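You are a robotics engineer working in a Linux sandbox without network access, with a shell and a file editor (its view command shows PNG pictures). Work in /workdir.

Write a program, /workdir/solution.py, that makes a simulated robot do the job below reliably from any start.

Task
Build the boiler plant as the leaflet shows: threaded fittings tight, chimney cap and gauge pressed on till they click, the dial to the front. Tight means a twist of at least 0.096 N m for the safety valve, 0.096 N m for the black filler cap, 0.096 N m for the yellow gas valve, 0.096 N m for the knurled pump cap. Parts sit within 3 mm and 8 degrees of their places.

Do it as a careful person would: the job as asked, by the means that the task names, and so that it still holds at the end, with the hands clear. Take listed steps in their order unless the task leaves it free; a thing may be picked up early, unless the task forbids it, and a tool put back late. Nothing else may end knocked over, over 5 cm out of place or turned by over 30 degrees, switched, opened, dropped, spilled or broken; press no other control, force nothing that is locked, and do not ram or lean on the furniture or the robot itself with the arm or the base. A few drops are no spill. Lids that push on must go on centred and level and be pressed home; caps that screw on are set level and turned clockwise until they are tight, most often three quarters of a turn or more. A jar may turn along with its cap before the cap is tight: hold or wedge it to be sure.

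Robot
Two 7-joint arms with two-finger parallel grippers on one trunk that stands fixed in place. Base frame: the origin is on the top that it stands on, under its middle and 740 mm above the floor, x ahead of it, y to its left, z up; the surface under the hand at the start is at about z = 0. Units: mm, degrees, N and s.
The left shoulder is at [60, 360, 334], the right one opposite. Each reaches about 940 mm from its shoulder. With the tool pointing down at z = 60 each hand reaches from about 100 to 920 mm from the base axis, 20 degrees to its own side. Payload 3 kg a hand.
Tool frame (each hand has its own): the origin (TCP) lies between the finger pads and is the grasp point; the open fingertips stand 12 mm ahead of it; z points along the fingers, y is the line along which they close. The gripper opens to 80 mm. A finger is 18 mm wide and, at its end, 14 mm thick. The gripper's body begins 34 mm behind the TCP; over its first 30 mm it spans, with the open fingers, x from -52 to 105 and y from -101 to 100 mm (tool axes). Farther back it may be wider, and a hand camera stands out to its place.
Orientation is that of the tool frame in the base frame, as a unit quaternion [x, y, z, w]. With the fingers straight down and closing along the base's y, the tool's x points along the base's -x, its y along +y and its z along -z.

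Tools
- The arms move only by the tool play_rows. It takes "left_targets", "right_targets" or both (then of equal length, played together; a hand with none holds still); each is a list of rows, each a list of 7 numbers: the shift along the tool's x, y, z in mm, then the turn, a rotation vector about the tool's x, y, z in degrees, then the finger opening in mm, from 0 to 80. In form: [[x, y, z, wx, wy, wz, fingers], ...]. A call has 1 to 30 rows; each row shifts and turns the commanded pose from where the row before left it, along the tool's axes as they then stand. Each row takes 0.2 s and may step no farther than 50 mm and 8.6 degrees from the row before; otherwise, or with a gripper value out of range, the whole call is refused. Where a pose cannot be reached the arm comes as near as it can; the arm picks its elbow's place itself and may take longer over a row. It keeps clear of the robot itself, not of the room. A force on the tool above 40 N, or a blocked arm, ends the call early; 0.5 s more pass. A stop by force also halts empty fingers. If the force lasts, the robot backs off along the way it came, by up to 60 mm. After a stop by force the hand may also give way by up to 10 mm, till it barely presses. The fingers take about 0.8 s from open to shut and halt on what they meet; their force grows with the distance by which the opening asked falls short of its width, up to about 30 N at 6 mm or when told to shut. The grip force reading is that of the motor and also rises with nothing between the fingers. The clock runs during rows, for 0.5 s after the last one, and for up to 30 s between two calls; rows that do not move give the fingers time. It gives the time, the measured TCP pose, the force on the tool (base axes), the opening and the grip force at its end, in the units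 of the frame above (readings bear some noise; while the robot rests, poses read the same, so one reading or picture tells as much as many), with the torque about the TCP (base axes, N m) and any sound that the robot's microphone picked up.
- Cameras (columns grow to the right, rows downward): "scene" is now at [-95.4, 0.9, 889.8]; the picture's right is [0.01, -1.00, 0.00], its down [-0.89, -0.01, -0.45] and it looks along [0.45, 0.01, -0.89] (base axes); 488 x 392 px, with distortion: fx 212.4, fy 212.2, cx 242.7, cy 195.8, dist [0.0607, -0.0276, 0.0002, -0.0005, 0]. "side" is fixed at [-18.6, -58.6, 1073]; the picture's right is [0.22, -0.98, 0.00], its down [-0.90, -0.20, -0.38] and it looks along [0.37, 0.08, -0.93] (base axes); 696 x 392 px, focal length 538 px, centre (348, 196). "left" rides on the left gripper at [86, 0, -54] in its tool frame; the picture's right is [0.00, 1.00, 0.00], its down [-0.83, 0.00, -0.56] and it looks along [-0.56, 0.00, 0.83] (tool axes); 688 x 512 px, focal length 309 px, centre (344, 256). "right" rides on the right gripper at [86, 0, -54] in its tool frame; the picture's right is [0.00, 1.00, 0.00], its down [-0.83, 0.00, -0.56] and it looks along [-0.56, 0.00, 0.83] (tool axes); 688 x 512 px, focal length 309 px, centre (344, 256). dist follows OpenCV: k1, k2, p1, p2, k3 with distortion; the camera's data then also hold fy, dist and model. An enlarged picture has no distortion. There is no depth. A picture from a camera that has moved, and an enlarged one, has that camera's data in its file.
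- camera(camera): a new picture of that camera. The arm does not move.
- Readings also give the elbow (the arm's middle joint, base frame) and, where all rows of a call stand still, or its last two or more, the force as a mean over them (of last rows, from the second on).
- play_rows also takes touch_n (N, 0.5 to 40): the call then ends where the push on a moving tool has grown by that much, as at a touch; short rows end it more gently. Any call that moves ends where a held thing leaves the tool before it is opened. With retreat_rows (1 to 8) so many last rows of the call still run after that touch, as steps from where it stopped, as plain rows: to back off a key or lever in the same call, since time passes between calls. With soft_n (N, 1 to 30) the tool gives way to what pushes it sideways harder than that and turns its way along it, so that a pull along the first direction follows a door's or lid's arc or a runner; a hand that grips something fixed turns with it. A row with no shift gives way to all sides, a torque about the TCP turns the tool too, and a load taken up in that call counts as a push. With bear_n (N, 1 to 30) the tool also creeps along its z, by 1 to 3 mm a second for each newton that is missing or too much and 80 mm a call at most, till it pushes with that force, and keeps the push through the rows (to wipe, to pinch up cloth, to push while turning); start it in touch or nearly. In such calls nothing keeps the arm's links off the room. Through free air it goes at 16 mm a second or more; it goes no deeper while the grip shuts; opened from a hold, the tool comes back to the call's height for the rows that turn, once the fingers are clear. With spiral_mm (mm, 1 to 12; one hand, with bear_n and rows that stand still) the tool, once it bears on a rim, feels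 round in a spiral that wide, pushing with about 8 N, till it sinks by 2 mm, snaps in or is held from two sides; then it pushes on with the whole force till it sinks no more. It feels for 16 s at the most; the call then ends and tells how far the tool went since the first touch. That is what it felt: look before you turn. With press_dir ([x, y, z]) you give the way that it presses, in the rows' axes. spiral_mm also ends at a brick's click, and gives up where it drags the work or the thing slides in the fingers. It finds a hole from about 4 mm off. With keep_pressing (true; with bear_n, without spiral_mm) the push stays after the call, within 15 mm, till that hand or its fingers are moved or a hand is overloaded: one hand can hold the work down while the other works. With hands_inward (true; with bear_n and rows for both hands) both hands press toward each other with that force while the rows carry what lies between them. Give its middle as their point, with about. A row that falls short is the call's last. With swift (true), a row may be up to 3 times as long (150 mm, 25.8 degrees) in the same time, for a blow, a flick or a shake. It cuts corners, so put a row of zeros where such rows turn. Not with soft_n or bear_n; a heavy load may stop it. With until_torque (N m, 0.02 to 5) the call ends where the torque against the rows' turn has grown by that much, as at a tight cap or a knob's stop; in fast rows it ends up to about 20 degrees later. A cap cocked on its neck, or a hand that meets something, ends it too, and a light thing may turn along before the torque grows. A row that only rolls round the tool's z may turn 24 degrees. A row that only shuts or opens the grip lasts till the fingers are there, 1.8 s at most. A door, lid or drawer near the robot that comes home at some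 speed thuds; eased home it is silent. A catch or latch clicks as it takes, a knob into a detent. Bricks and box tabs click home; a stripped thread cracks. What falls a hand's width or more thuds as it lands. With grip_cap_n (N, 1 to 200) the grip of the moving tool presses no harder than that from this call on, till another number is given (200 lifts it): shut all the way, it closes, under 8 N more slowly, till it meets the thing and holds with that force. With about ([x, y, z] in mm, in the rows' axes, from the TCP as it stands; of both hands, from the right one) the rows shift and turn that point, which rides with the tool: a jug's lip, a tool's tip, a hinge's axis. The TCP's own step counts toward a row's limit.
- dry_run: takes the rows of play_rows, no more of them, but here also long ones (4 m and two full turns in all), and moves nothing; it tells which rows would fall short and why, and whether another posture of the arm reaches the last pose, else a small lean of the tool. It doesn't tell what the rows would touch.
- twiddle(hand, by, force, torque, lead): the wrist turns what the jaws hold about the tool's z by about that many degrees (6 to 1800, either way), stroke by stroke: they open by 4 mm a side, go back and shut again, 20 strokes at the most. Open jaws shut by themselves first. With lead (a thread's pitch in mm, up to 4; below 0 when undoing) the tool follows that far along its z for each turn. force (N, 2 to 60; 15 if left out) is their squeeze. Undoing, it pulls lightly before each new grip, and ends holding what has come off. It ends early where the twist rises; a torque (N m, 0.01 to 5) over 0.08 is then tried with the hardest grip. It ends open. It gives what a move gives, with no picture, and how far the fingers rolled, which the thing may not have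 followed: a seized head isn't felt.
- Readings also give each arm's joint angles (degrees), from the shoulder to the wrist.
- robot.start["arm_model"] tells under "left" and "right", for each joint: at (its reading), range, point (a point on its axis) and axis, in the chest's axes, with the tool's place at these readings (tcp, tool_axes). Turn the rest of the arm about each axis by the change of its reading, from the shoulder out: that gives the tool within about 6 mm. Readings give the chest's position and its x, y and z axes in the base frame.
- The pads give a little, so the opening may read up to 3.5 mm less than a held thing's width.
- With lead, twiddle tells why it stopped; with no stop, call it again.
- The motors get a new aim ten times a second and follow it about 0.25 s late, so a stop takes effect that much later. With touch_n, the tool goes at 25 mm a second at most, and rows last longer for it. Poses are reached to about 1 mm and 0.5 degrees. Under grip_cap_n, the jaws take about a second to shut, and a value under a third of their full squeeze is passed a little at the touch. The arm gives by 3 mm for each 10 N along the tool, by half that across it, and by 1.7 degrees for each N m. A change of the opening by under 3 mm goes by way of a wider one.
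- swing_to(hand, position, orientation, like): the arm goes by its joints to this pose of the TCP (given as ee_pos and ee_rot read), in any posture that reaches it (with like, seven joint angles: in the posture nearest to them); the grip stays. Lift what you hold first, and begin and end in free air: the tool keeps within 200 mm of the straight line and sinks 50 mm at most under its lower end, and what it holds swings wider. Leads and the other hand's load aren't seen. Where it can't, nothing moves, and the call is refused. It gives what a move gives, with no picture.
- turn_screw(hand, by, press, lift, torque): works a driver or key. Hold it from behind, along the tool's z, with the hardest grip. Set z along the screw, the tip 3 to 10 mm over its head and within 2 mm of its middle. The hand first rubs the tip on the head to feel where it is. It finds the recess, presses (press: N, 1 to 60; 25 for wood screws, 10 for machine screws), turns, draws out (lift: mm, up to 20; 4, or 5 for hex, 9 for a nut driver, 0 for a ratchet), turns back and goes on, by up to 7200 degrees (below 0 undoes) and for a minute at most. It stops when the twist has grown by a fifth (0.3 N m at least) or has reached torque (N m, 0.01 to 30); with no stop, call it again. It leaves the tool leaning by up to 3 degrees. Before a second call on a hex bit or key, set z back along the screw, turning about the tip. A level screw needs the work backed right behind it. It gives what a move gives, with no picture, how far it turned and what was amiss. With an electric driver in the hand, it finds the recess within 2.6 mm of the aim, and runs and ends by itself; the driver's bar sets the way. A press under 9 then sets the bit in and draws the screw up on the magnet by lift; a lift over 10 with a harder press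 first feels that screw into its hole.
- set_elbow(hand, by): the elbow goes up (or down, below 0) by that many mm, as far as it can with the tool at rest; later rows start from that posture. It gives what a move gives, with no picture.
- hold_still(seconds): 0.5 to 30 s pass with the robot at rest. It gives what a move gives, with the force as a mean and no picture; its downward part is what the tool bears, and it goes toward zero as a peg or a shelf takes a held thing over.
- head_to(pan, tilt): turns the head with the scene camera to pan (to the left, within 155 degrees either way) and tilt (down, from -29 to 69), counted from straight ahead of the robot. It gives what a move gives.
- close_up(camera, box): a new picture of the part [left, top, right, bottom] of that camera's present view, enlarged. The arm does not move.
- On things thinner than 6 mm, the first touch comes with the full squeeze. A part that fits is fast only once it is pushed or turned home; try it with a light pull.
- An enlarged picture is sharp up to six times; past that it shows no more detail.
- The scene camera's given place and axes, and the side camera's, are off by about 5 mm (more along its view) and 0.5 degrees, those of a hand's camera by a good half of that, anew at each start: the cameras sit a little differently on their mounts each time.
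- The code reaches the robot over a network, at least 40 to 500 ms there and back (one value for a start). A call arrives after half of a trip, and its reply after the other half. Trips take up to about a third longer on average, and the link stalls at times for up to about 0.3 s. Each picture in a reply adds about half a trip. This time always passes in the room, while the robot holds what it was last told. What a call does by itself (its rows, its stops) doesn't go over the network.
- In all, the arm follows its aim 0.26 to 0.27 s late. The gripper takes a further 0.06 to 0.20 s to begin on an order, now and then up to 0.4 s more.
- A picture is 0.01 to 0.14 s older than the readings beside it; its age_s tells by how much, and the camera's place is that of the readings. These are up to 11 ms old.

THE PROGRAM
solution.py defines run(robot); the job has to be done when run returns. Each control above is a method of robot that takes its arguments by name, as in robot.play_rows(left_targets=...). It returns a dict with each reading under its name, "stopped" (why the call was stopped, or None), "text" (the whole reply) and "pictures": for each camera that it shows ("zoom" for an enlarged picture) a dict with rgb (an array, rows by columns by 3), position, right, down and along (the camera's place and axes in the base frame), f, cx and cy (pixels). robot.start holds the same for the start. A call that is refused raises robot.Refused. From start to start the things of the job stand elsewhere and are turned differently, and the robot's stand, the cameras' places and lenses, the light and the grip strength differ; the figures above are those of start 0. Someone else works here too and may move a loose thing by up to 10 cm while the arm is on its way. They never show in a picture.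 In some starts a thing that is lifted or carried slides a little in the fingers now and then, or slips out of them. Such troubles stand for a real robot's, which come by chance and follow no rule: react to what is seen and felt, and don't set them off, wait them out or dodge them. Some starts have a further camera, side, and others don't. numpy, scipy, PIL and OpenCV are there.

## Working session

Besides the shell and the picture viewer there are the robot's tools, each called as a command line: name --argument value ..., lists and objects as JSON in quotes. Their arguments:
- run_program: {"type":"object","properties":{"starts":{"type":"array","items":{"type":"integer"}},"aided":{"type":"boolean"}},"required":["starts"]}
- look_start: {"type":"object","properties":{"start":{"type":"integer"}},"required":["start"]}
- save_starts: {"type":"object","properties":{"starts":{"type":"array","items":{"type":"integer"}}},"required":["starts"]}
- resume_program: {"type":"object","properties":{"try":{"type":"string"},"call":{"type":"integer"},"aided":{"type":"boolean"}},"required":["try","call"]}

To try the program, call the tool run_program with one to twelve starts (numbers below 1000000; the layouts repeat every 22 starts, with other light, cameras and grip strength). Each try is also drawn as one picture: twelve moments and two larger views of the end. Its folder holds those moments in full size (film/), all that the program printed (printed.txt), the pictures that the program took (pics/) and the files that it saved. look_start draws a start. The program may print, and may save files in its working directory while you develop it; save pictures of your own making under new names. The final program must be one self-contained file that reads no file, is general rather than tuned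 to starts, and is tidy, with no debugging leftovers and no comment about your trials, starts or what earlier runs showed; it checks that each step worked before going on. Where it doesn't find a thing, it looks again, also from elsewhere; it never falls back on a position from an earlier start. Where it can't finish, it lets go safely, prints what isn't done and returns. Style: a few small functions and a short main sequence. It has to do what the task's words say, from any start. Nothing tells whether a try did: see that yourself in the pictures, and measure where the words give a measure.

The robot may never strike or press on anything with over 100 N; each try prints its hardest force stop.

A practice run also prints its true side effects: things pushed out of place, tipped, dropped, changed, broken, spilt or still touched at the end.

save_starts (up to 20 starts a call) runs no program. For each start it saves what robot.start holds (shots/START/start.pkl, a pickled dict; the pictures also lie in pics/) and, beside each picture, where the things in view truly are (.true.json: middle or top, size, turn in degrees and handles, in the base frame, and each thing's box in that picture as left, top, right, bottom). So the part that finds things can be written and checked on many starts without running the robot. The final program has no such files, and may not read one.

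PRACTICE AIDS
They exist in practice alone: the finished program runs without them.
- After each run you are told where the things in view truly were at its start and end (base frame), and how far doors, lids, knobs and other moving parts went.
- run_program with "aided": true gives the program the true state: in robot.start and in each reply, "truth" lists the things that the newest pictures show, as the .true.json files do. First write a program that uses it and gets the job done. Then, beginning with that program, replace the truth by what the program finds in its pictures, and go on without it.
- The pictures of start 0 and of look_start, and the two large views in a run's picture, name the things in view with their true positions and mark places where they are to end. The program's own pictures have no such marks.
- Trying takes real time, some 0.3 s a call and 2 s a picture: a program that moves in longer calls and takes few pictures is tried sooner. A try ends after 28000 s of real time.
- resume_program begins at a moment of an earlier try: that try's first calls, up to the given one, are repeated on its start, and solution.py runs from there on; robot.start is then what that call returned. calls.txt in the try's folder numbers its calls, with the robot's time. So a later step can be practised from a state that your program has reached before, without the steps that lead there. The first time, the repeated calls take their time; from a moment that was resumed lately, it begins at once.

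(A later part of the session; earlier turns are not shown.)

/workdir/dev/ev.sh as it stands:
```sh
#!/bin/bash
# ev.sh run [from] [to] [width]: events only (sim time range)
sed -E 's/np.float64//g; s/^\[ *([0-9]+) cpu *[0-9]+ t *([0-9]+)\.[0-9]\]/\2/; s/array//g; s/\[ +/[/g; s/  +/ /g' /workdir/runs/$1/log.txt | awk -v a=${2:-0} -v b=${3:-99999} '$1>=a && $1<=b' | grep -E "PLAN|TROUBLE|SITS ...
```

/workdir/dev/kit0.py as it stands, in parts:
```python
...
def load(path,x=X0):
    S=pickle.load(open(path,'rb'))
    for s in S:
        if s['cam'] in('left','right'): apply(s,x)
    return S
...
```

```bash
cd /workdir; sed -E 's/np.float64//g; s/^\[ *([0-9]+) cpu *[0-9]+ t *([0-9]+)\.[0-9]\]/\2/; s/array//g; s/\[ +/[/g; s/  +/ /g' runs/023_start1/log.txt | awk '$1>=170 && $1<=215 || $1>=305 && $1<=350' | grep -v " view \| travel" | cut -c1-150; grep "choose" runs/023_start1/log.txt | head -24 | cut -c26-110
```

```text
171 play l 23 [369. 578.7 360.8] F [-0.1 -0.1 0. ] T [0.03 0.04 0.01] w 79.9 
177 play r 24 [425.5 -235.7 132.8] F [-0.4 -0.5 -0.1] T [0.02 0.01 0.03] w 80.0 
177 choose dome [395.65 -204.41 14.93] tilt 90 0.40 0.91 0.60 t90 | 0.31 0.99 0.58 t90 | 0.14 0.98 0.50 t92 | 0.15 0.92 0.49 t92 | 0.13 0.94 0.48 t79 
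177 inspect dome 0.40 0.60 [396. -204. 15.] tilt 90 d[0.62 -0.54 0.11] tilt 3.1 yaw 0.3
177 PLAN dome 8.72 left 30 46 [-5.46 0.73 14.79] lean 25 []
186 play r 24 [369.3 -581.4 359.3] F [-0.1 0.4 0.3] T [-0.03 -0.03 0. ] w 80.0 
192 play l 27 [397. -190.4 48.8] F [0.2 -0.8 -0.4] T [-0.01 -0.03 0.01] w 45.7 
192 hover dome 0.54 86.00 d[-0.4 -0.1 1.01] tilt 0.1 yaw 0.0
195 play l 4 [392.8 -192.9 45. ] F [0.4 -0.9 0.1] T [-0.02 0.04 -0.03] w 45.7 
197 play l 8 {'touch_n': 5} [395.6 -204.6 20.4] F [-0.2 -0.2 0. ] T [0.02 0. 0.01] w 45.7 
199 play l 1 [395.6 -204.6 20.5] F [-0.3 0. -1.3] T [0. 0.01 0. ] w 29.1 
199 gripped dome 29.1 30 0.05 0.11 -0.10 30.2
201 play l 8 {'touch_n': 12} [394.9 -203.7 45.5] F [0.9 -0.1 -0.3] T [-0.02 -0.01 0. ] w 29.1 
208 play l 28 [302.8 508.6 40.2] F [1.1 0.3 -1.3] T [0.02 0.02 -0.03] w 29.1 
211 play l 11 {'touch_n': 3} [304.3 509.9 16.2] F [1. -0.2 0.3] T [-0.01 0.01 -0.02] w 29.1 row 11: touch; 
212 play l 1 [304.3 509.9 16.3] F [-0.3 0.6 0.6] T [-0.05 -0.02 0. ] w 34.9 heard: thud
214 play l 6 [319. 508.7 46.9] F [0.5 0. 0.3] T [0.01 -0.02 0. ] w 35.2 heard: thud
305 play l 22 [368.2 578.4 361.9] F [-0.1 0.2 1.2] T [0.01 -0.02 0.02] w 17.2 
309 play r 16 [460.2 -146.9 146.7] F [0. 0.7 -0.4] T [-0.04 0. 0.01] w 80.0 
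309 choose gas valve [464.29 -133.57 22.95] tilt 1 0.40 1.00 0.75 t1
309 inspect gas valve 0.40 0.75 [464. -133. 23.] tilt 0 d[-0.82 -0.37 -0.52] tilt 2.6 yaw -6.5
309 PLAN gas valve 9.22 left 23.40 39.40 [-0.15 0.07 29.07] lean 30 []
316 play r 16 [370.5 -579.6 359. ] F [0.2 0.5 -0.1] T [-0.01 0.02 -0.05] w 80.0 
323 play l 37 [514.5 -60.6 96.4] F [0. 0.6 -0.1] T [-0.02 0.03 -0.01] w 39.2 
325 play l 37 [455.8 -123.1 59.2] F [1.1 -0.7 0.3] T [0.02 0.02 -0.02] w 39.2 
325 hover gas valve 0.38 126.00 d[-0.31 1.23 0.12] tilt 0.1 yaw 0.0
327 play l 3 [455. -125.7 56.9] F [0.7 0.3 0.1] T [-0.01 0. -0.01] w 39.2 
329 play l 7 {'touch_n': 5} [464.3 -132.9 36.3] F [0.2 0.5 -0.9] T [0. 0.02 0.03] w 39.2 
331 play l 1 [464.3 -132.9 36.1] F [-0.1 1. 0.3] T [-0.01 0.01 -0.03] w 21.6 
331 gripped gas valve 21.6 23.40 0.14 -0.03 -0.60 30.3
333 play l 8 {'touch_n': 12} [464.7 -133.4 60.8] F [-0.2 0.3 0.3] T [-0.03 0.01 0.03] w 21.6 
340 play l 40 [356.4 505.7 69.8] F [-0.2 0.5 -0.2] T [-0.01 0.01 0. ] w 21.6 
343 play l 40 [242. 509.9 49.5] F [-0.3 0.1 -0.8] T [0. -0.01 0.01] w 21.6 
346 play l 11 {'touch_n': 3} [245. 509.6 23.8] F [-0.5 -0.3 -0.1] T [-0.01 0.02 0.04] w 21.6 
347 play l 1 [244.9 509.6 23.8] F [0.4 0.2 0.2] T [0.04 0.02 -0.01] w 28.0 heard: thud, thud
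349 play l 5 [255.6 519.4 48.3] F [-0.8 -0.3 0. ] T [0.03 0.01 0. ] w 28.0 heard: thud
choose bedplate [380.14 -50.54   6.85] tilt 0 0.41 0.99 0.74 t0 | 0.14 1.01 0.62 t0
choose boiler [480.22 272.92  46.69] tilt 0 0.40 1.00 0.49 t0
choose burner [328.61 281.66  34.3 ] tilt 1 0.45 0.98 0.74 t1 | 0.35 1.02 0.58 t2
choose gas tank [227.18 190.74  40.83] tilt 0 0.48 1.13 0.57 t0 | 0.38 1.14 0.44 t0 |
choose right saddle [244.17 -46.23  22.96] tilt 0 0.50 1.07 0.76 t0 | 0.12 0.91 0.60 
choose left saddle [368.31 141.42  33.31] tilt 1 0.45 1.16 0.70 t1 | 0.46 0.88 0.68 t
choose water tank [214.16 284.    34.49] tilt 1 0.44 1.39 0.59 t1 | 0.45 0.66 0.55 t1
choose pump [405.51 303.16  35.1 ] tilt 0 0.40 1.33 0.57 t0 | 0.27 1.30 0.57 t0 | 0.1
choose chimney [270.96 141.36  40.09] tilt 0 0.44 1.38 0.61 t0 | 0.50 0.62 0.49 t180
choose gauge [ 304.54 -322.67   20.  ] tilt 79 0.31 1.03 0.65 t79 | 0.16 0.97 0.53 t8
choose dome [ 395.26 -204.58   14.79] tilt 94 0.26 0.84 0.59 t82 | 0.32 1.01 0.64 t94
choose blue pipe [ 595.41 -392.7    21.06] tilt 0 0.31 1.00 0.71 t0
choose yellow pipe [ 191.31 -183.55   21.04] tilt 0 0.39 1.00 0.61 t0
choose white pipe [468.69  42.27  15.04] tilt 67 0.33 1.00 0.46 t67
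choose pump cap [ 340.25 -450.32   22.81] tilt 1 0.41 0.90 0.58 t1 | 0.29 1.11 0.53 t
choose gas valve [ 464.47 -133.37   23.61] tilt 3 0.38 1.00 0.78 t3
choose safety valve [ 393.07 -503.81   21.41] tilt 1 0.30 0.95 0.62 t1 | 0.15 1.05 0.
choose chimney cap [ 271.96 -465.01   17.01] tilt 3 0.44 1.42 0.55 t3 | 0.38 0.97 0.4
choose filler cap [ 297.84 -374.39   19.09] tilt 92 0.40 1.08 0.64 t92 | 0.24 0.81 0.
choose pump ram [ 255.27 -171.69   23.32] tilt 0 0.58 1.00 0.40 t0
choose wing valve [ 457.64 -177.28   16.98] tilt 7 0.31 0.86 0.35 t7 | 0.15 1.02 0.34
choose dome [ 395.65 -204.41   14.93] tilt 90 0.40 0.91 0.60 t90 | 0.31 0.99 0.58 t90
choose wing valve [ 456.99 -176.57   17.02] tilt 0 0.16 1.02 0.37 t98 | 0.50 0.84 0.3
choose gas valve [ 464.29 -133.57   22.95] tilt 1 0.40 1.00 0.75 t1
```

```bash
cd /workdir; for r in 2 6 9; do echo == $r; dev/ev.sh 023_start$r 0 9999 100; done; for r in 5 7; do echo == $r;  dev/ev.sh 023_start$r 0 9999 100; done
```

```text
== 2
127 CHECKPOINT 74 None None rss 241
163 PLAN gas valve 6.45 left 23.40 39.40 lean 10 ['H']
215 PLAN yellow pipe 3.16 right 11.90 27.90 lean 0 ['H']
278 PLAN white pipe 5.53 left 11.90 27.90 lean 0 ['H']
343 PLAN left saddle 14.07 right 59.50 66.50 lean 30 ['bedplate']
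355 DRY right 38 [173. 346. 33.] (row 19: the arm would meet the robot's body; short by 36.0 mm and 
371 PLAN right saddle 15.92 left 59.50 75.50 lean 55 []
436 PLAN chimney 8.11 right 23.80 39.80 lean 35 []
492 PLAN left saddle 19.30 left 59.50 75.50 lean 55 ['bedplate']
492 DRY left 28 [174. 347. 36.] (row 28: the arm would meet the robot's body; short by 9.0 mm and 0.
506 PLAN burner 10.21 right 33.60 40.60 lean 15 []
513 DRY right 38 [335. 450. 36.] (row 15: the arm is stretched; short by 21.0 mm and 2.0 degrees; no
513 PLAN burner 11.89 left 33.60 40.60 lean 20 []
564 PLAN gas tank 2.96 right 46 62 lean 0 []
636 PLAN boiler 7.37 left 56.90 72.90 lean 10 []
690 PLAN burner 7.24 left 33.60 49.60 lean 25 []
739 PLAN pump 4.82 left 23.60 39.60 lean 0 []
== 6
110 CHECKPOINT 74 None None rss 242
149 PLAN yellow pipe 19.46 right 57.90 64.90 lean 16 []
199 PLAN white pipe 9.97 right 11.90 27.90 lean 12 []
242 PLAN blue pipe 21.47 left 48.90 64.90 lean 32 ['H']
304 PLAN left saddle 7.60 left 19.70 35.70 lean 10 ['bedplate']
360 PLAN right saddle 3.29 left 59.50 75.50 lean 0 ['bedplate']
424 PLAN chimney 6.66 right 23.80 39.80 lean 30 []
492 PLAN gas tank 2.96 right 46 62 lean 0 []
557 PLAN gas tank 2.99 right 46 62 lean 0 []
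624 PLAN boiler 7.82 left 56.90 72.90 lean 10 []
671 TROUBLE the boiler LOST
688 CHECK plate d[0.13 -0.83 -0. ] tilt 0.0 yaw 0.1
712 SEARCHED boiler [245. 31. 0.] [227. -15. 47.] 0.43 0.46
724 PLAN boiler 15.02 right 56.90 63.90 lean 11 []
780 PLAN gas tank 2.97 right 46 62 lean 0 []
834 PLAN pump 8.75 left 23.60 39.60 lean 12 []
857 DRY left 19 [370. 580. 360.] (row 12: joint 6, 7 at its end (1 is at the shoulder); short by 19.
== 9
106 CHECKPOINT 72 None None rss 243
145 PLAN safety valve 4.01 left 13.80 29.80 lean 3 ['H']
192 PLAN left saddle 10.32 right 19.70 35.70 lean 20 ['bedplate']
215 DRY right 32 [406. 252. 37.] (row 4: the arm would meet the other arm; short by 10.0 mm and 16.0
215 DRY right 32 [406. 252. 37.] (row 4: the arm would meet the other arm; short by 10.0 mm and 16.0
215 DRY right 32 [406. 252. 37.] (row 4: the arm would meet the other arm; short by 10.0 mm and 16.0
215 TROUBLE the right arm cannot bring the left saddle where it should
246 TROUBLE the left saddle LOST
269 CHECK plate d[-0.39 -0.24 0. ] tilt 0.0 yaw 0.0
282 SEARCHED left saddle [220. 350. 0.] [221. 351. 20.] 0.46 0.49
296 PLAN gas tank 18.53 right 46 62 lean 35 []
362 PLAN burner 20.24 left 33.60 49.60 lean 25 []
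377 DRY left 32 [287. 436. 34.] (row 11: the arm would meet the robot's body; short by 6.0 mm and 5.
377 DRY left 32 [287. 436. 34.] (row 11: the arm would meet the robot's body; short by 6.0 mm and 5.
377 DRY left 32 [287. 436. 34.] (row 11: the arm would meet the robot's body; short by 6.0 mm and 5.
377 TROUBLE the left arm cannot bring the burner where it should
396 PLAN burner 15.72 left 33.60 49.60 lean 35 []
435 TROUBLE the left saddle LOST
455 CHECK plate d[0.03 -0.03 0. ] tilt 0.0 yaw -0.0
466 SEARCHED left saddle [212. 374. 0.] [210. 374. 15.] 0.35 0.89
486 PLAN burner 6.55 right 33.60 49.60 lean 15 []
536 TROUBLE the left saddle LOST
556 CHECK plate d[-0.11 0.11 0. ] tilt 0.0 yaw 0.0
658 SEARCHED left saddle [212. 374. 0.] [246. 191. 23.] 0.46 0.55
== 5
109 CHECKPOINT 74 None None rss 242
145 PLAN left saddle 14.36 right 59.50 75.50 lean 14 []
195 PLAN safety valve 7.40 right 13.80 29.80 lean 25 ['H']
242 PLAN yellow pipe 3.17 left 11.90 27.90 lean 0 ['H']
303 PLAN left saddle 13.45 right 59.50 75.50 lean 30 ['bedplate']
323 DRY left 24 [300. 221. 271.] (row 23: the arm would meet the other arm; short by 8.0 mm and 4.0 
347 spiral left saddle [0.4 -1.5 -0.01]
373 PLAN right saddle 2.98 right 19.70 35.70 lean 0 ['bedplate']
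437 PLAN burner 6.02 right 33.60 49.60 lean 10 ['bedplate']
446 DRY right 37 [344. 435. 36.] (row 15: the arm is stretched; short by 44.0 mm and 4.0 degrees; no
446 PLAN burner 7.81 left 33.60 49.60 lean 10 ['bedplate']
485 spiral burner [-0.3 -0.54 0.03]
505 PLAN boiler 9.00 left 56.90 72.90 lean 10 ['left saddle', 'right saddle']
565 PLAN filler cap 5.54 left 19.30 35.30 lean 0 ['boiler']
619 PLAN filler cap 7.07 right 19.30 24.30 lean 0 99
789 margin 0.14 True 2.03 32.8
793 margin 0.17 True 4.06 33.0
798 margin 0.20 True 15.96 32.5
803 margin 0.25 True 20.13 32.4
822 TROUBLE the safety valve LOST
849 CHECK plate d[-0.02 -0.22 0. ] tilt 0.0 yaw 0.0
882 SEARCHED safety valve [234. -148. 0.] [235. -147. 32.] 0.38 0.52
888 PLAN safety valve 5.33 left 13.80 29.80 lean 15 ['boiler']
943 PLAN safety valve 4.34 right 13.80 18.80 lean 0 111
1100 margin 0.14 True 14.10 33.1
1106 margin 0.17 True 17.08 33.4
1112 margin 0.20 False 29.80 33.6
1143 PLAN chimney 2.97 right 23.80 39.80 lean 0 ['boiler']
1212 PLAN dome 6.35 left 30 46 lean 5 ['boiler']
1276 PLAN gauge 2.88 left 13.40 29.40 lean 0 ['boiler']
1344 PLAN chimney cap 14.89 left 30.60 46.60 lean 15 ['chimney']
1413 PLAN pump 10.49 left 37.70 53.70 lean 25 ['bedplate']
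1469 PLAN water tank 3.30 right 44 60 lean 0 ['bedplate']
1545 PLAN gas tank 13.03 left 46 62 lean 54 []
1582 PLAN gas tank 3.17 right 46 62 lean 0 ['bedplate']
1607 DRY right 19 [220. 55. 35.] (row 7: the arm would meet the other arm; short by 29.0 mm and 0.0 
1607 DRY right 19 [220. 55. 35.] (row 7: the arm would meet the other arm; short by 29.0 mm and 0.0 
1607 DRY right 19 [220. 55. 35.] (row 7: the arm would meet the other arm; short by 29.0 mm and 0.0 
1607 TROUBLE the right arm cannot bring the gas tank where it should
1633 PLAN gas tank 4.26 right 46 62 lean 0 ['bedplate']
1659 DRY right 18 [220. 55. 44.] (row 6: the arm would meet the other arm; short by 6.0 mm and 0.0 d
1659 DRY right 18 [220. 55. 44.] (row 6: the arm would meet the other arm; short by 6.0 mm and 0.0 d
1659 DRY right 18 [220. 55. 44.] (row 6: the arm would meet the other arm; short by 6.0 mm and 0.0 d
1659 TROUBLE the right arm cannot bring the gas tank where it should
1686 PLAN gas tank 5.56 right 46 62 lean 0 ['bedplate']
1710 DRY right 19 [220. 55. 46.] (row 7: the arm would meet the other arm; short by 7.0 mm and 0.0 d
1710 DRY right 19 [220. 55. 46.] (row 7: the arm would meet the other arm; short by 7.0 mm and 0.0 d
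1710 DRY right 19 [220. 55. 46.] (row 7: the arm would meet the other arm; short by 7.0 mm and 0.0 d
1710 TROUBLE the right arm cannot bring the gas tank where it should
1735 PLAN gas tank 8.10 right 46 62 lean 5 ['bedplate']
1761 DRY right 16 [219. 53. 45.] (row 6: the arm would meet the other arm; short by 9.0 mm and 0.0 d
1761 DRY right 16 [219. 53. 45.] (row 6: the arm would meet the other arm; short by 9.0 mm and 0.0 d
1761 DRY right 16 [219. 53. 45.] (row 6: the arm would meet the other arm; short by 9.0 mm and 0.0 d
1761 TROUBLE the right arm cannot bring the gas tank where it should
1787 PLAN gas tank 3.08 right 46 62 lean 0 []
1839 PLAN gas tank 10.61 right 46 62 lean 25 ['bedplate']
1864 DRY right 17 [221. 54. 47.] (row 7: the arm would meet the other arm; short by 8.0 mm and 0.0 d
1864 DRY right 17 [221. 54. 47.] (row 7: the arm would meet the other arm; short by 8.0 mm and 0.0 d
1864 DRY right 17 [221. 54. 47.] (row 7: the arm would meet the other arm; short by 8.0 mm and 0.0 d
1864 TROUBLE the right arm cannot bring the gas tank where it should
== 7
123 CHECKPOINT 74 None None rss 242
161 PLAN safety valve 7.38 right 13.80 29.80 lean 2 []
221 PLAN left saddle 3.87 left 19.70 35.70 lean 3 ['bedplate']
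280 PLAN right saddle 7.23 right 19.70 35.70 lean 5 ['bedplate']
308 STOP row 15: the held thing left the tool; 
308 TROUBLE the right saddle LOST
338 CHECK plate d[0.02 -0.08 0. ] tilt 0.0 yaw -0.0
368 SEARCHED right saddle [285. 63. 0.] [228. 103. 10.] 0.48 0.94
382 PLAN right saddle 14.73 right 59.50 75.50 lean 29 ['bedplate']
455 spiral right saddle [0.69 -0.87 -2.45]
490 PLAN burner 17.78 left 33.60 49.60 lean 40 ['bedplate']
556 PLAN boiler 6.85 left 56.90 72.90 lean 10 ['left saddle', 'right saddle']
594 spiral boiler [-0.98 -0.6 0.62]
626 PLAN filler cap 5.69 left 19.30 35.30 lean 0 ['boiler']
687 PLAN filler cap 7.00 right 19.30 24.30 lean 0 105
864 margin 0.14 True 6.90 25.7
869 margin 0.17 True 9.67 25.9
875 margin 0.20 True 15.77 26.3
882 margin 0.25 False 29.97 26.1
902 PLAN safety valve 14.60 right 13.80 29.80 lean 47 ['boiler']
944 PLAN safety valve 4.36 right 13.80 18.80 lean 0 111
1128 margin 0.14 True 19.92 25.6
1136 margin 0.17 False 30.29 25.6
1139 TROUBLE the safety valve does not come tight
1148 PLAN safety valve 4.35 right 13.80 18.80 lean 0 111
1226 margin 0.14 False 29.75 25.9
1246 PLAN chimney 2.97 right 23.80 39.80 lean 0 ['boiler']
1261 STOP row 8: the held thing left the tool; 
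1261 TROUBLE the chimney LOST
1290 CHECK plate d[-0.02 0.02 -0. ] tilt 0.0 yaw 0.0
1319 SEARCHED chimney [328. 210. 0.] [277. 239. 40.] 0.52 0.66
1326 PLAN chimney 2.97 right 23.80 39.80 lean 0 ['boiler']
1393 PLAN dome 4.70 left 30 46 lean 0 ['boiler']
1460 PLAN gauge 2.88 left 13.40 29.40 lean 0 ['boiler']
1475 STOP row 10: the held thing left the tool; 
1475 TROUBLE the gauge LOST
1498 CHECK plate d[-0. 0.2 0. ] tilt 0.0 yaw -0.1
1625 SEARCHED gauge [424. -25. 0.] [386. -115. 22.] 0.19 0.46
1652 TROUBLE the gauge LOST
1668 CHECK plate d[0.1 -0.23 0. ] tilt 0.0 yaw 0.0
1785 SEARCHED gauge [386. -115. 0.] [388. -117. 19.] 0.21 0.56
1811 PLAN gauge 9.89 right 13.40 29.40 lean 7 ['boiler']
1886 PLAN chimney cap 10.95 left 30.60 46.60 lean 5 ['chimney']
1893 DRY left 37 [272. -363. 26.] (row 16: the arm would meet the other arm; short by 20.0 mm and 3.
1893 PLAN chimney cap 11.90 left 30.60 46.60 lean 10 ['chimney']
1964 PLAN pump 3.90 right 37.70 53.70 lean 0 ['bedplate']
2019 spiral pump [0.41 -1.54 0.34]
2041 PLAN water tank 3.34 right 44 60 lean 0 ['bedplate']
2112 PLAN gas tank 18.52 right 46 62 lean 10 []
2112 DRY right 25 [146. 244. 29.] (row 20: the arm would meet the other arm; short by 12.0 mm and 1.
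2112 PLAN gas tank 11.91 right 46 62 lean 20 []
2112 DRY right 25 [145. 244. 32.] (row 25: the arm would meet the other arm; short by 51.0 mm and 0.
2112 PLAN gas tank 23.86 right 46 62 lean 65 ['bedplate']
2180 TROUBLE the wing valve LOST
2215 CHECK plate d[0.52 -1.74 0.01] tilt 0.0 yaw 0.0
2254 SEARCHED wing valve [263. -229. 0.] [264. -229. 19.] 0.28 0.30
2265 TROUBLE the wing valve LOST
2301 CHECK plate d[-0.01 -0.03 -0. ] tilt 0.0 yaw 0.1
2341 SEARCHED wing valve [264. -229. 0.] [263. -229. 19.] 0.35 0.29
2352 TROUBLE the wing valve LOST
2387 CHECK plate d[-0.07 -0.1 -0. ] tilt 0.0 yaw 0.0
2427 SEARCHED wing valve [263. -229. 0.] [263. -229. 19.] 0.34 0.30
2438 TROUBLE the wing valve LOST
2474 CHECK plate d[0.02 -0.02 0. ] tilt 0.0 yaw 0.0
2513 SEARCHED wing valve [263. -229. 0.] [263. -229. 19.] 0.30 0.29
```

```bash
cd /workdir; sed -n 50,80p src/55_colours.py; sed -n 196,297p src/55_colours.py; python3 - <<'EOF'
import pickle,glob
for f in sorted(glob.glob('data/state*.pkl')):
    d=pickle.load(open(f,'rb')); print(f[10:-4], d['bench'].round().tolist(), d['poses']['leaflet'][:2,3].round(), end=' ; ')
EOF
ls shots
```

```text
def bench_grid(spacing, low=BENCH[0], high=BENCH[1], z=0):
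    x, y = np.meshgrid(*(np.arange(a, b, spacing) for a, b in zip(low, high)), indexing="ij")
    return np.stack([x, y, np.full(x.shape, z)], -1).astype("f4")


def pixels(view, points):
    """Each point's pixel, by its number; what falls outside goes to the picture's rim."""
    u, v = np.moveaxis(view.project(points) + np.float32(0.5), -1, 0)
    high, wide = view.rgb.shape[:2]
    return v.clip(0, high - 1).astype(np.int32) * wide + u.clip(0, wide - 1).astype(np.int32)


def balance_colours(views):
    """Sets each camera's colour gains so that the table has its usual green."""
    for arm in ARMS:
        rgb = np.concatenate([v.rgb.reshape(-1, 3)[pixels(v, bench_grid(15))] for v in views if v.arm is arm]).reshape(-1, 3)
        red, green, blue = rgb.T.astype(float)
        arm.gains = TABLE_GREEN / np.median(rgb[(green > 1.02 * red) & (green > 1.05 * blue) & (green < 1.4 * red)], axis=0)


def find_bench(views):
    """Draws in the far and the side edges of the region searched to those of the green table."""
    grid = bench_grid(5)
    colours = np.array([view.colours[pixels(view, grid)] for view in views])
    seen = colours < HUE_COUNT.prod()
    green = (GAINS[GREEN, colours + seen * ON_BOARD * HUE_COUNT.prod()] > 0.95).sum(0) > 0.5 * seen.sum(0)
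    for axis in (0, 1):
        on = np.moveaxis(grid, axis, 0)[green.mean(1 - axis) > 0.12, 0, axis]
        BENCH[:, axis] = on[0], on[-1] - 5


def best_guess(part, views, low, high, effort):
    """The pose between two corners in which a part accounts for most, that amount, and the pictures used."""
    found = []
    for spot in likely_spots(part, views, low, high, 4 * effort):
        near = best_views(spot, views)
        poses, amounts = resting_poses(part, spot, near, 2 + effort * part.shape.radius / 10, 1 + effort)
        found += [(poses[k], amounts[k], near) for k in np.argsort(-amounts)[:effort]]
    worth = np.array([amount * min(len(near) / 4, 1) for _, amount, near in found]) / part.shape.area
    close = np.nonzero(worth > worth.max() - 0.3 * effort)[0]
    for k in close if len(close) > 1 else []:
        part.pose = found[k][0]
        worth[k] += 1.5 * effort * fit_outlines({part: LOOSE}, found[k][2], (4, 2), most=160)[part][0]
    part.pose = None
    note("  guess", part.name, *["%s %.2f %.2f |" % (carry(f[0], [part.shape.middle])[0].round(), f[1] / part.shape.area, w) for f, w in zip(found, worth)])  # dev
    return found[worth.argmax()]


def choose(thing, poses, views, reaches=(4, 2.5, 1.5), stiffness=LOOSE):
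    """Gives a thing the pose, grown from one of these, that edges and colours bear out best; returns how well."""
    top = thing.shape.corners[thing.shape.corners[:, 2] > thing.shape.corners[:, 2].max() - 0.5]
    stands_on_head = np.ptp(top[:, :2], axis=0).min() > 0.5 * top[0, 2]
    results = []
    for thing.pose in poses:
        edges, length = fit_outlines({thing: stiffness}, views, reaches, most=160)[thing]
        colours = explained(thing, thing.pose[None], views)[0] / thing.shape.area
        odd = np.interp(thing.pose[2, 2], [-0.8, -0.4, 0.6, 0.9], [0.03 if stands_on_head else 0.2, 0.02, 0.02, 0])
        results.append((edges, length, colours, odd, thing.pose))
    usual = np.mean([result[1] for result in results]) + 1
    edges, _, colours, _, thing.pose = max(results, key=lambda r: (r[0] - 0.15) * r[1] / usual + 0.5 * r[2] - r[3])
    note("  choose", thing.name, thing.middle, "tilt %.0f" % angle(thing.pose[:3, 2], UP), " | ".join("%.2f %.2f %.2f t%.0f" % (r[0], r[1] / usual, r[2], angle(r[4][:3, 2], UP)) for r in results))  # dev
    return edges, colours


def flat_pose(thing, views, away_from=None):
    """The pose, flat on the table, in which a big thing accounts for most in all the pictures."""
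    spots = bench_grid(55, BENCH[0] + 90, BENCH[1] - 60).reshape(-1, 3)
    if away_from is not None:
        spots = spots[np.linalg.norm(spots - away_from, axis=1) > 260]
    poses = (frame(spots)[:, None] @ turn("z", range(0, 360, 20))).reshape(-1, 4, 4)
    poses = poses[np.argsort(-explained(thing, poses, views, 8))[:8]]
    poses, amounts = improve(thing, poses, views, [25, 25, 0, 0, 0, 10], 12)
    return poses[amounts.argmax()]


def find_plate(views):
    for view in views:
        read_colours(view, [BOARD, RACK])
    return choose(PLATE, flat_pose(PLATE, views) @ turn("z", [0, 180]), views, (10, 5, 2.5), FLAT)


def find_furniture(views):
    """Finds the boards, the leaflet and the bedplate, and by them how the cameras sit on their mounts."""
    balance_colours(views)
    for view in views:
        read_colours(view, [])
    find_bench(views)
    for view in views:
        read_colours(view, [])
    LEAFLET.pose, BOARD.pose = flat_pose(LEAFLET, views), flat_pose(BOARD, views)
    RACK.pose = flat_pose(BOARD, views, BOARD.middle)
    fit_outlines(dict.fromkeys([BOARD, RACK], FLAT), views, [30, 16, 8, 4], play(3, 3, 0.3, 0.3), 200)
    results, boards = [], [BOARD.pose, RACK.pose]
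    for k, flip in itertools.product((0, 1), (0, 180)):
        BOARD.pose, RACK.pose = boards[1 - k], boards[k] @ turn("z", flip)
        results.append((fit_outlines({RACK: FLAT}, views, [5, 3])[RACK][0], BOARD.pose, RACK.pose))
    note("racks", [round(r[0], 2) for r in results], "bench", BENCH.ravel())  # dev
    _, BOARD.pose, RACK.pose = max(results, key=lambda result: result[0])
    find_plate(views)
    return fit_outlines(dict.fromkeys(FURNITURE, FLAT), views, [25, 12, 6, 3])


def settle_on(part, pose, views):
    """Tries all the ways in which a part may rest where this pose has it; tells whether the best is borne out."""
    poses, amounts = resting_poses(part, carry(pose, [part.shape.heart])[0], views, 2, 10)
    poses = distinct(part, np.r_[poses, [pose]], np.r_[amounts, explained(part, pose[None], views)], 8)
    edges, colours = choose(part, poses, views)
    part.trust = edges, colours  # dev
    return edges > 0.26 and colours > 0.15


def find_parts(parts, views, low=BENCH[0], high=BENCH[1]):
    """Finds parts in the pictures; tells whether all are sure. What accounts for most takes its pixels first."""
    sure = []
    for part in parts:
        part.pose = None
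    for view in views:
        read_colours(view, standing())
    for effort in (1, 2, 3):
        guesses = {part: (None, 1.3 * part.shape.area, []) for part in parts if part.pose is None}
        while guesses:
            part = max(guesses, key=lambda each: guesses[each][1])
            pose, amount, near = guesses.pop(part)
            if pose is None or explained(part, pose[None], near)[0] < amount - 0.1 * abs(amount):
                guesses[part] = best_guess(part, views, low, high, effort)
                continue
            sure += [part] * int(settle_on(part, pose, near))
            if part in sure or effort == 3:
                for view in views:
                    cover(view, [(part.shape, part.pose)])
            else:
                part.pose = None
    return len(sure) == len(parts)
0 [[70, -680], [710, 525]] [608.  -1.] ; 1 [[70, -680], [705, 485]] [609. -50.] ; 10 [[70, -680], [710, 575]] [609.  51.] ; 15 [[70, -680], [715, 475]] [611. -55.] ; 18 [[70, -680], [705, 690]] [607. 152.] ; 19 [[70, -680], [725, 485]] [609. -50.] ; 2 [[70, -680], [715, 635]] [613. 137.] ; 3 [[70, -680], [710, 480]] [608. -48.] ; 4 [[70, -680], [705, 530]] [612.  -1.] ; 5 [[70, -680], [720, 630]] [608. 101.] ; 6 [[70, -680], [720, 580]] [613.  29.] ; 7 [[70, -680], [710, 580]] [608.  52.] ; 8 [[70, -680], [710, 480]] [609. -50.] ; 9 [[70, -680], [705, 675]] [608. 151.] ; 0
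1
10
11
12
13
14
15
16
17
18
19
2
3
4
5
6
7
8
9
```

View /workdir/runs/023_start1/film.png

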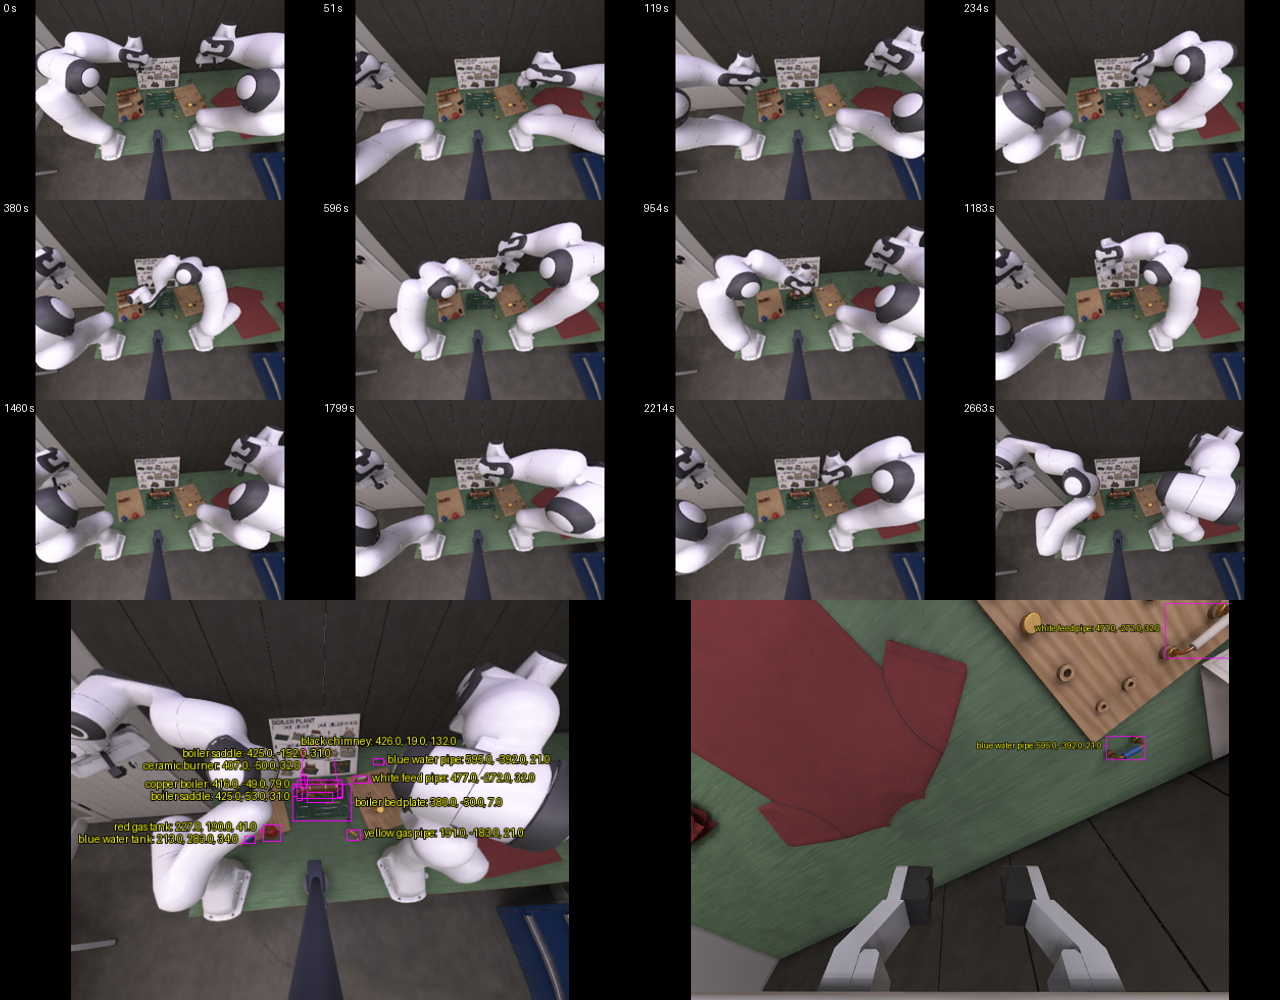

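```bash
cd /workdir; cat > dev/raw.sh <<'EOF'
#!/bin/bash
# raw.sh run from to [width]
sed -E 's/np.float64//g; s/^\[ *([0-9]+) cpu *[0-9]+ t *([0-9]+)\.[0-9]\]/\2/; s/array//g; s/\[ +/[/g; s/  +/ /g; s/ T \[[^]]*\]//; s/, .press_dir.: [^}]*//' /workdir/runs/$1/log.txt | awk -v a=$2 -v b=$3 '$1>=a && $1<=b' | cut -c1-${4:-150}
EOF
chmod +x dev/raw.sh; for x in "1 415 428" "5 808 822" "4 1455 1466" "7 2170 2180" "7 2255 2265" "9 425 435"; do set -- $x; echo "== $x"; dev/raw.sh 023_start$1 $2 $3 | grep -v " play \| travel "; done; cat src/50_edges.py
```

```text
== 1 415 428
416 lowered white pipe [0.51 0.51 0.42]
423 view 44 right f 942 [279.11 -15.76 144.84]
428 view 45 right f 933 [269.26 194.23 212.34]
428 choose left saddle [368.92 142.44 30.46] tilt 10 0.26 0.84 0.79 t167 | 0.23 1.05 0.76 t10 | 0.12 1.05 0.55 t109 | 0.07 0.89 0.61 t92 | 0.09 1.06 0
428 TROUBLE the left saddle is not where it was
== 5 808 822
809 view 92 right f 1567 [491.37 0.78 217. ]
813 view 93 right f 1567 [293.87 -26.08 217.31]
813 sits filler cap 0.55 [-0.07 0.19 0.01] [0.83 0.54 -0. ]
813 CHECKPOINT 452 filler cap True rss 244
818 view 94 right f 1266 [402.53 -148.62 139.4 ]
822 view 95 right f 1266 [277.72 14.92 138.8 ]
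822 choose safety valve [228.1 -146.93 28.87] tilt 4 0.10 1.17 0.20 t98 | 0.21 1.09 0.20 t4 | 0.08 0.78 0.20 t88 | 0.14 0.95 0.20 t179
822 TROUBLE the safety valve is not where it was
== 4 1455 1466
1455 view 160 right f 1841 [314.26 -616.07 193.27]
1455 choose dome [173.35 -367.34 14.84] tilt 1 0.52 0.75 0.58 t1 | 0.14 0.68 0.53 t94 | 0.21 1.38 0.50 t90 | 0.23 1.38 0.42 t90 | 0.22 0.72 0.42 t100 
1455 inspect dome 0.52 0.58 [173. -367. 15.] tilt 0 d[0.24 -0.31 -0.11] tilt 0.0 yaw -3.1
1463 view 161 right f 1058 [444.36 -147.54 143.98]
1466 view 162 right f 1381 [449.97 -388.49 179.79]
1466 choose gauge [297.47 -230.53 38.85] tilt 2 0.34 0.97 0.15 t2 | 0.20 1.03 0.11 t2
1466 TROUBLE the gauge is not where it was
== 7 2170 2180
2172 view 236 right f 776 [421.87 193.27 221.2 ]
2172 sits gas tank 0.54 [0.5 0.09 0.57] [-0.03 0.08 0.02]
2172 CHECKPOINT 1088 gas tank True rss 261
2176 view 237 right f 1684 [401.1 -142.33 123.38]
2180 view 238 right f 1834 [452.22 -330.35 156.78]
2180 choose wing valve [263.16 -229.09 19.87] tilt 0 0.49 0.96 0.08 t1 | 0.18 0.89 0.09 t85 | 0.49 0.96 0.14 t0 | 0.15 1.18 0.06 t172
2180 TROUBLE the wing valve is not where it was
== 7 2255 2265
2260 view 248 right f 1702 [403.32 -143.23 124.11]
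2265 view 249 right f 1841 [451.46 -331.55 155.16]
2265 choose wing valve [262.92 -229.24 19.64] tilt 1 0.46 0.93 0.08 t1 | 0.38 0.94 0.10 t6 | 0.31 1.12 0.07 t179
2265 TROUBLE the wing valve is not where it was
== 9 425 435
426 CHECKPOINT 237 left saddle False rss 244
431 view 57 left f 1190 [432.72 434.8 158.84]
435 view 58 left f 1552 [361.51 119.09 201.85]
435 choose left saddle [211.31 376.46 14.85] tilt 82 0.19 0.94 0.69 t82 | 0.10 0.98 0.66 t17 | 0.09 1.00 0.57 t73 | 0.08 1.07 0.22 t99
435 TROUBLE the left saddle is not where it was


# ---------------------------------------------------------------- fitting outlines to the pictures' edges

def in_sight(view, points, things):
    """Which points show in a picture, with neither these things nor the robot in front of them."""
    uv, eye = view.project(points), view.eye
    shown = (uv > 3).all(1) & (uv < np.array(view.rgb.shape[1::-1]) - 4).all(1)
    rays, bodies = unit(points - eye), view.robot_parts + [(thing.shape, thing.pose) for thing in things]
    for shape, pose in bodies:
        toward = carry(pose, [shape.middle])[0] - eye
        near = shown & (np.linalg.norm(np.cross(rays, toward), axis=1) < shape.radius)
        if near.any():
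            back = inv(pose)
            shown[near] = ~hidden(carry(back, points[near]), carry(back, [eye])[0], shape.quads)
    toward = view.arm_balls[:, :3] - eye
    along = np.clip(rays @ toward.T, 0, np.linalg.norm(points - eye, axis=1)[:, None])
    return shown & (np.linalg.norm(rays[:, None] * along[..., None] - toward, axis=2) > view.arm_balls[:, 3]).all(1)


def visible_outline(thing, view, most=400):
    """Points of a thing's outline that show in a picture, the directions across them (own axes), and weights."""
    points, across, contour = thing.shape.outline(carry(inv(thing.pose), [view.eye])[0])
    uv = view.project(carry(thing.pose, points))
    keep = np.nonzero((uv > 3).all(1) & (uv < view.rgb.shape[1::-1]).all(1))[0]
    every = len(keep) // most + 1
    keep = keep[::every]
    keep = keep[in_sight(view, carry(thing.pose, points[keep]), standing())]
    return points[keep], across[keep], np.where(contour[keep], 0.1, 0.06), every


def edge_peaks(view, points, across, reach):
    """For each outline point, the offsets (mm) and strengths of the picture's four best edges along it."""
    pixel = np.linalg.norm(points.mean(0) - view.eye) / view.f
    step = max(0.8 * pixel, reach / 20)
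    count = max(np.ceil(reach / step), 2)
    t = np.arange(-count - 3, count + 4) * step
    sideways = np.cross(across, unit(points - view.eye)) * max(1.5 * pixel, 0.3)
    grid = (points[:, None] + sideways[:, None] * np.c_[[-1, 0, 1]])[:, :, None] + across[:, None, None] * t[:, None]
    uv = view.project(grid.reshape(len(points), -1, 3).astype("f4"))
    tone = cv2.remap(view.rgb, uv, None, cv2.INTER_LINEAR, borderMode=cv2.BORDER_REPLICATE).astype("f4")
    tone = (tone / (tone.mean(1, keepdims=True) + 25)).reshape(len(points), 3, len(t), 3)
    tone = (tone[:, :, :-2] + 2 * tone[:, :, 1:-1] + tone[:, :, 2:]) / 4
    line = tone.mean(1)
    slope = np.linalg.norm(line[:, 2:] - line[:, :-2], axis=2)
    skew = np.linalg.norm(tone[:, 2, 2:-2] - tone[:, 0, 2:-2], axis=2) * step / np.linalg.norm(sideways[0])
    left, mid, right = slope[:, :-2], slope[:, 1:-1], slope[:, 2:]
    clear = np.maximum(mid - 1.2 * skew - 0.02, 0)
    strength = clear / (clear + 0.12) * (mid > left) * (mid >= right)
    offset = t[3:-3] + step * np.clip(0.5 * (right - left) / (2 * mid - left - right + 1e-6), -0.5, 0.5)
    best = np.argsort(-strength, axis=1)[:, :4]
    return np.take_along_axis(offset, best, 1), np.take_along_axis(strength, best, 1), np.full(len(points), pixel)


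def settle_edges(rates, offsets, strengths, pixels, weights, stiffness, slack, reach):
    """The parameter step that moves the outline points onto edges, trusting ever nearer ones."""
    step = np.zeros(rates.shape[1])
    for width in np.geomspace(reach / 2, reach / 6, 8):
        width = np.hypot(width, 0.5 * pixels)[:, None]
        like = strengths * np.exp(-0.5 * ((offsets - (rates @ step)[:, None]) / width) ** 2)
        share = like / (like.sum(1, keepdims=True) + 0.25) * weights[:, None] / width ** 2
        normal = rates.T @ (rates * share.sum(1)[:, None]) + stiffness
        step = np.linalg.solve(normal, rates.T @ (share * offsets).sum(1) + stiffness @ slack)
    return step, like.max(1)


def play(across, up, tilt, yaw, axes=HERE):
    """The stiffness of a pose that is trusted to so many mm and degrees along and about these axes."""
    both = np.kron(np.eye(2), axes[:3, :3])
    return both @ np.diag(1 / np.r_[np.broadcast_to(across, 2), up, np.broadcast_to(tilt, 2), yaw] ** 2) @ both.T


FLAT, LOOSE, FIXED = play(20, 0.02, 0.01, 10), play(8, 4, 10, 15), play(0.2, 0.2, 0.1, 0.1)


def fit_outlines(stiffness, views, reaches, mounts=None, most=400):
    """Moves things, each as freely as its stiffness allows, till their outlines lie on the pictures' edges.

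    Each picture may shift a little, and the cameras' mounts move too if their stiffness is given.
    Returns for each thing how well its outline is borne out (0 to 1) and how many of its points showed.
    """
    things = list(stiffness)
    blocks = [stiffness[t] for t in things] + [FIXED * 1e6 if mounts is None else mounts] * 2 + [np.eye(3) / 0.3 ** 2] * len(views)
    moved, first = np.zeros(sum(map(len, blocks))), np.cumsum([0] + [len(b) for b in blocks])
    for view in views:
        view.offset = np.zeros(3)
    for number, reach in enumerate(reaches):
        if number < 2:
            outlines = [(i, j, *visible_outline(thing, view, most)) for i, thing in enumerate(things)
                        for j, view in enumerate(views)]
        rows, middles = [], [thing.middle for thing in things]
        for i, j, points, across, weights, every in (o for o in outlines if len(o[2]) > 3):
            view, pose = views[j], things[i].pose
            points, across = carry(pose, points), across @ pose[:3, :3].T
            rates, lens = np.zeros((len(points), len(moved)), "f4"), view.pose[:3, :3]
            mount, own = first[len(things) + ARMS.index(view.arm)], first[len(things) + 2 + j]
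            rates[:, first[i]:first[i] + 6] = np.c_[across, np.radians(np.cross(points - middles[i], across))]
            rates[:, mount:mount + 6] = -np.c_[across @ lens, np.radians(np.cross(points - view.eye, across)) @ lens]
            rates[:, own:own + 3] = -across
            rows.append((rates, *edge_peaks(view, points, across, reach), weights, np.tile([i, every], (len(points), 1))))
        if not rows:
            return dict.fromkeys(things, (0, 0))
        *data, owner = map(np.concatenate, zip(*rows))
        step, like = settle_edges(*data, block_diag(*blocks), -moved, reach)
        moved += step
        steps = np.split(step, first[1:-1])
        for thing, middle, part in zip(things, middles, steps):
            thing.pose = nudge(thing.pose, part, middle)
        for arm, part in zip(ARMS, steps[len(things):]):
            arm.mount = arm.mount @ frame(part[:3]) @ spin(part[3:])
        for view, part in zip(views, steps[len(things) + 2:]):
            view.offset = view.offset + part
    borne, length = (np.bincount(owner[:, 0], w * owner[:, 1], len(things)) for w in (like, 1))
    return dict(zip(things, zip(borne / (length + 5), length)))
```

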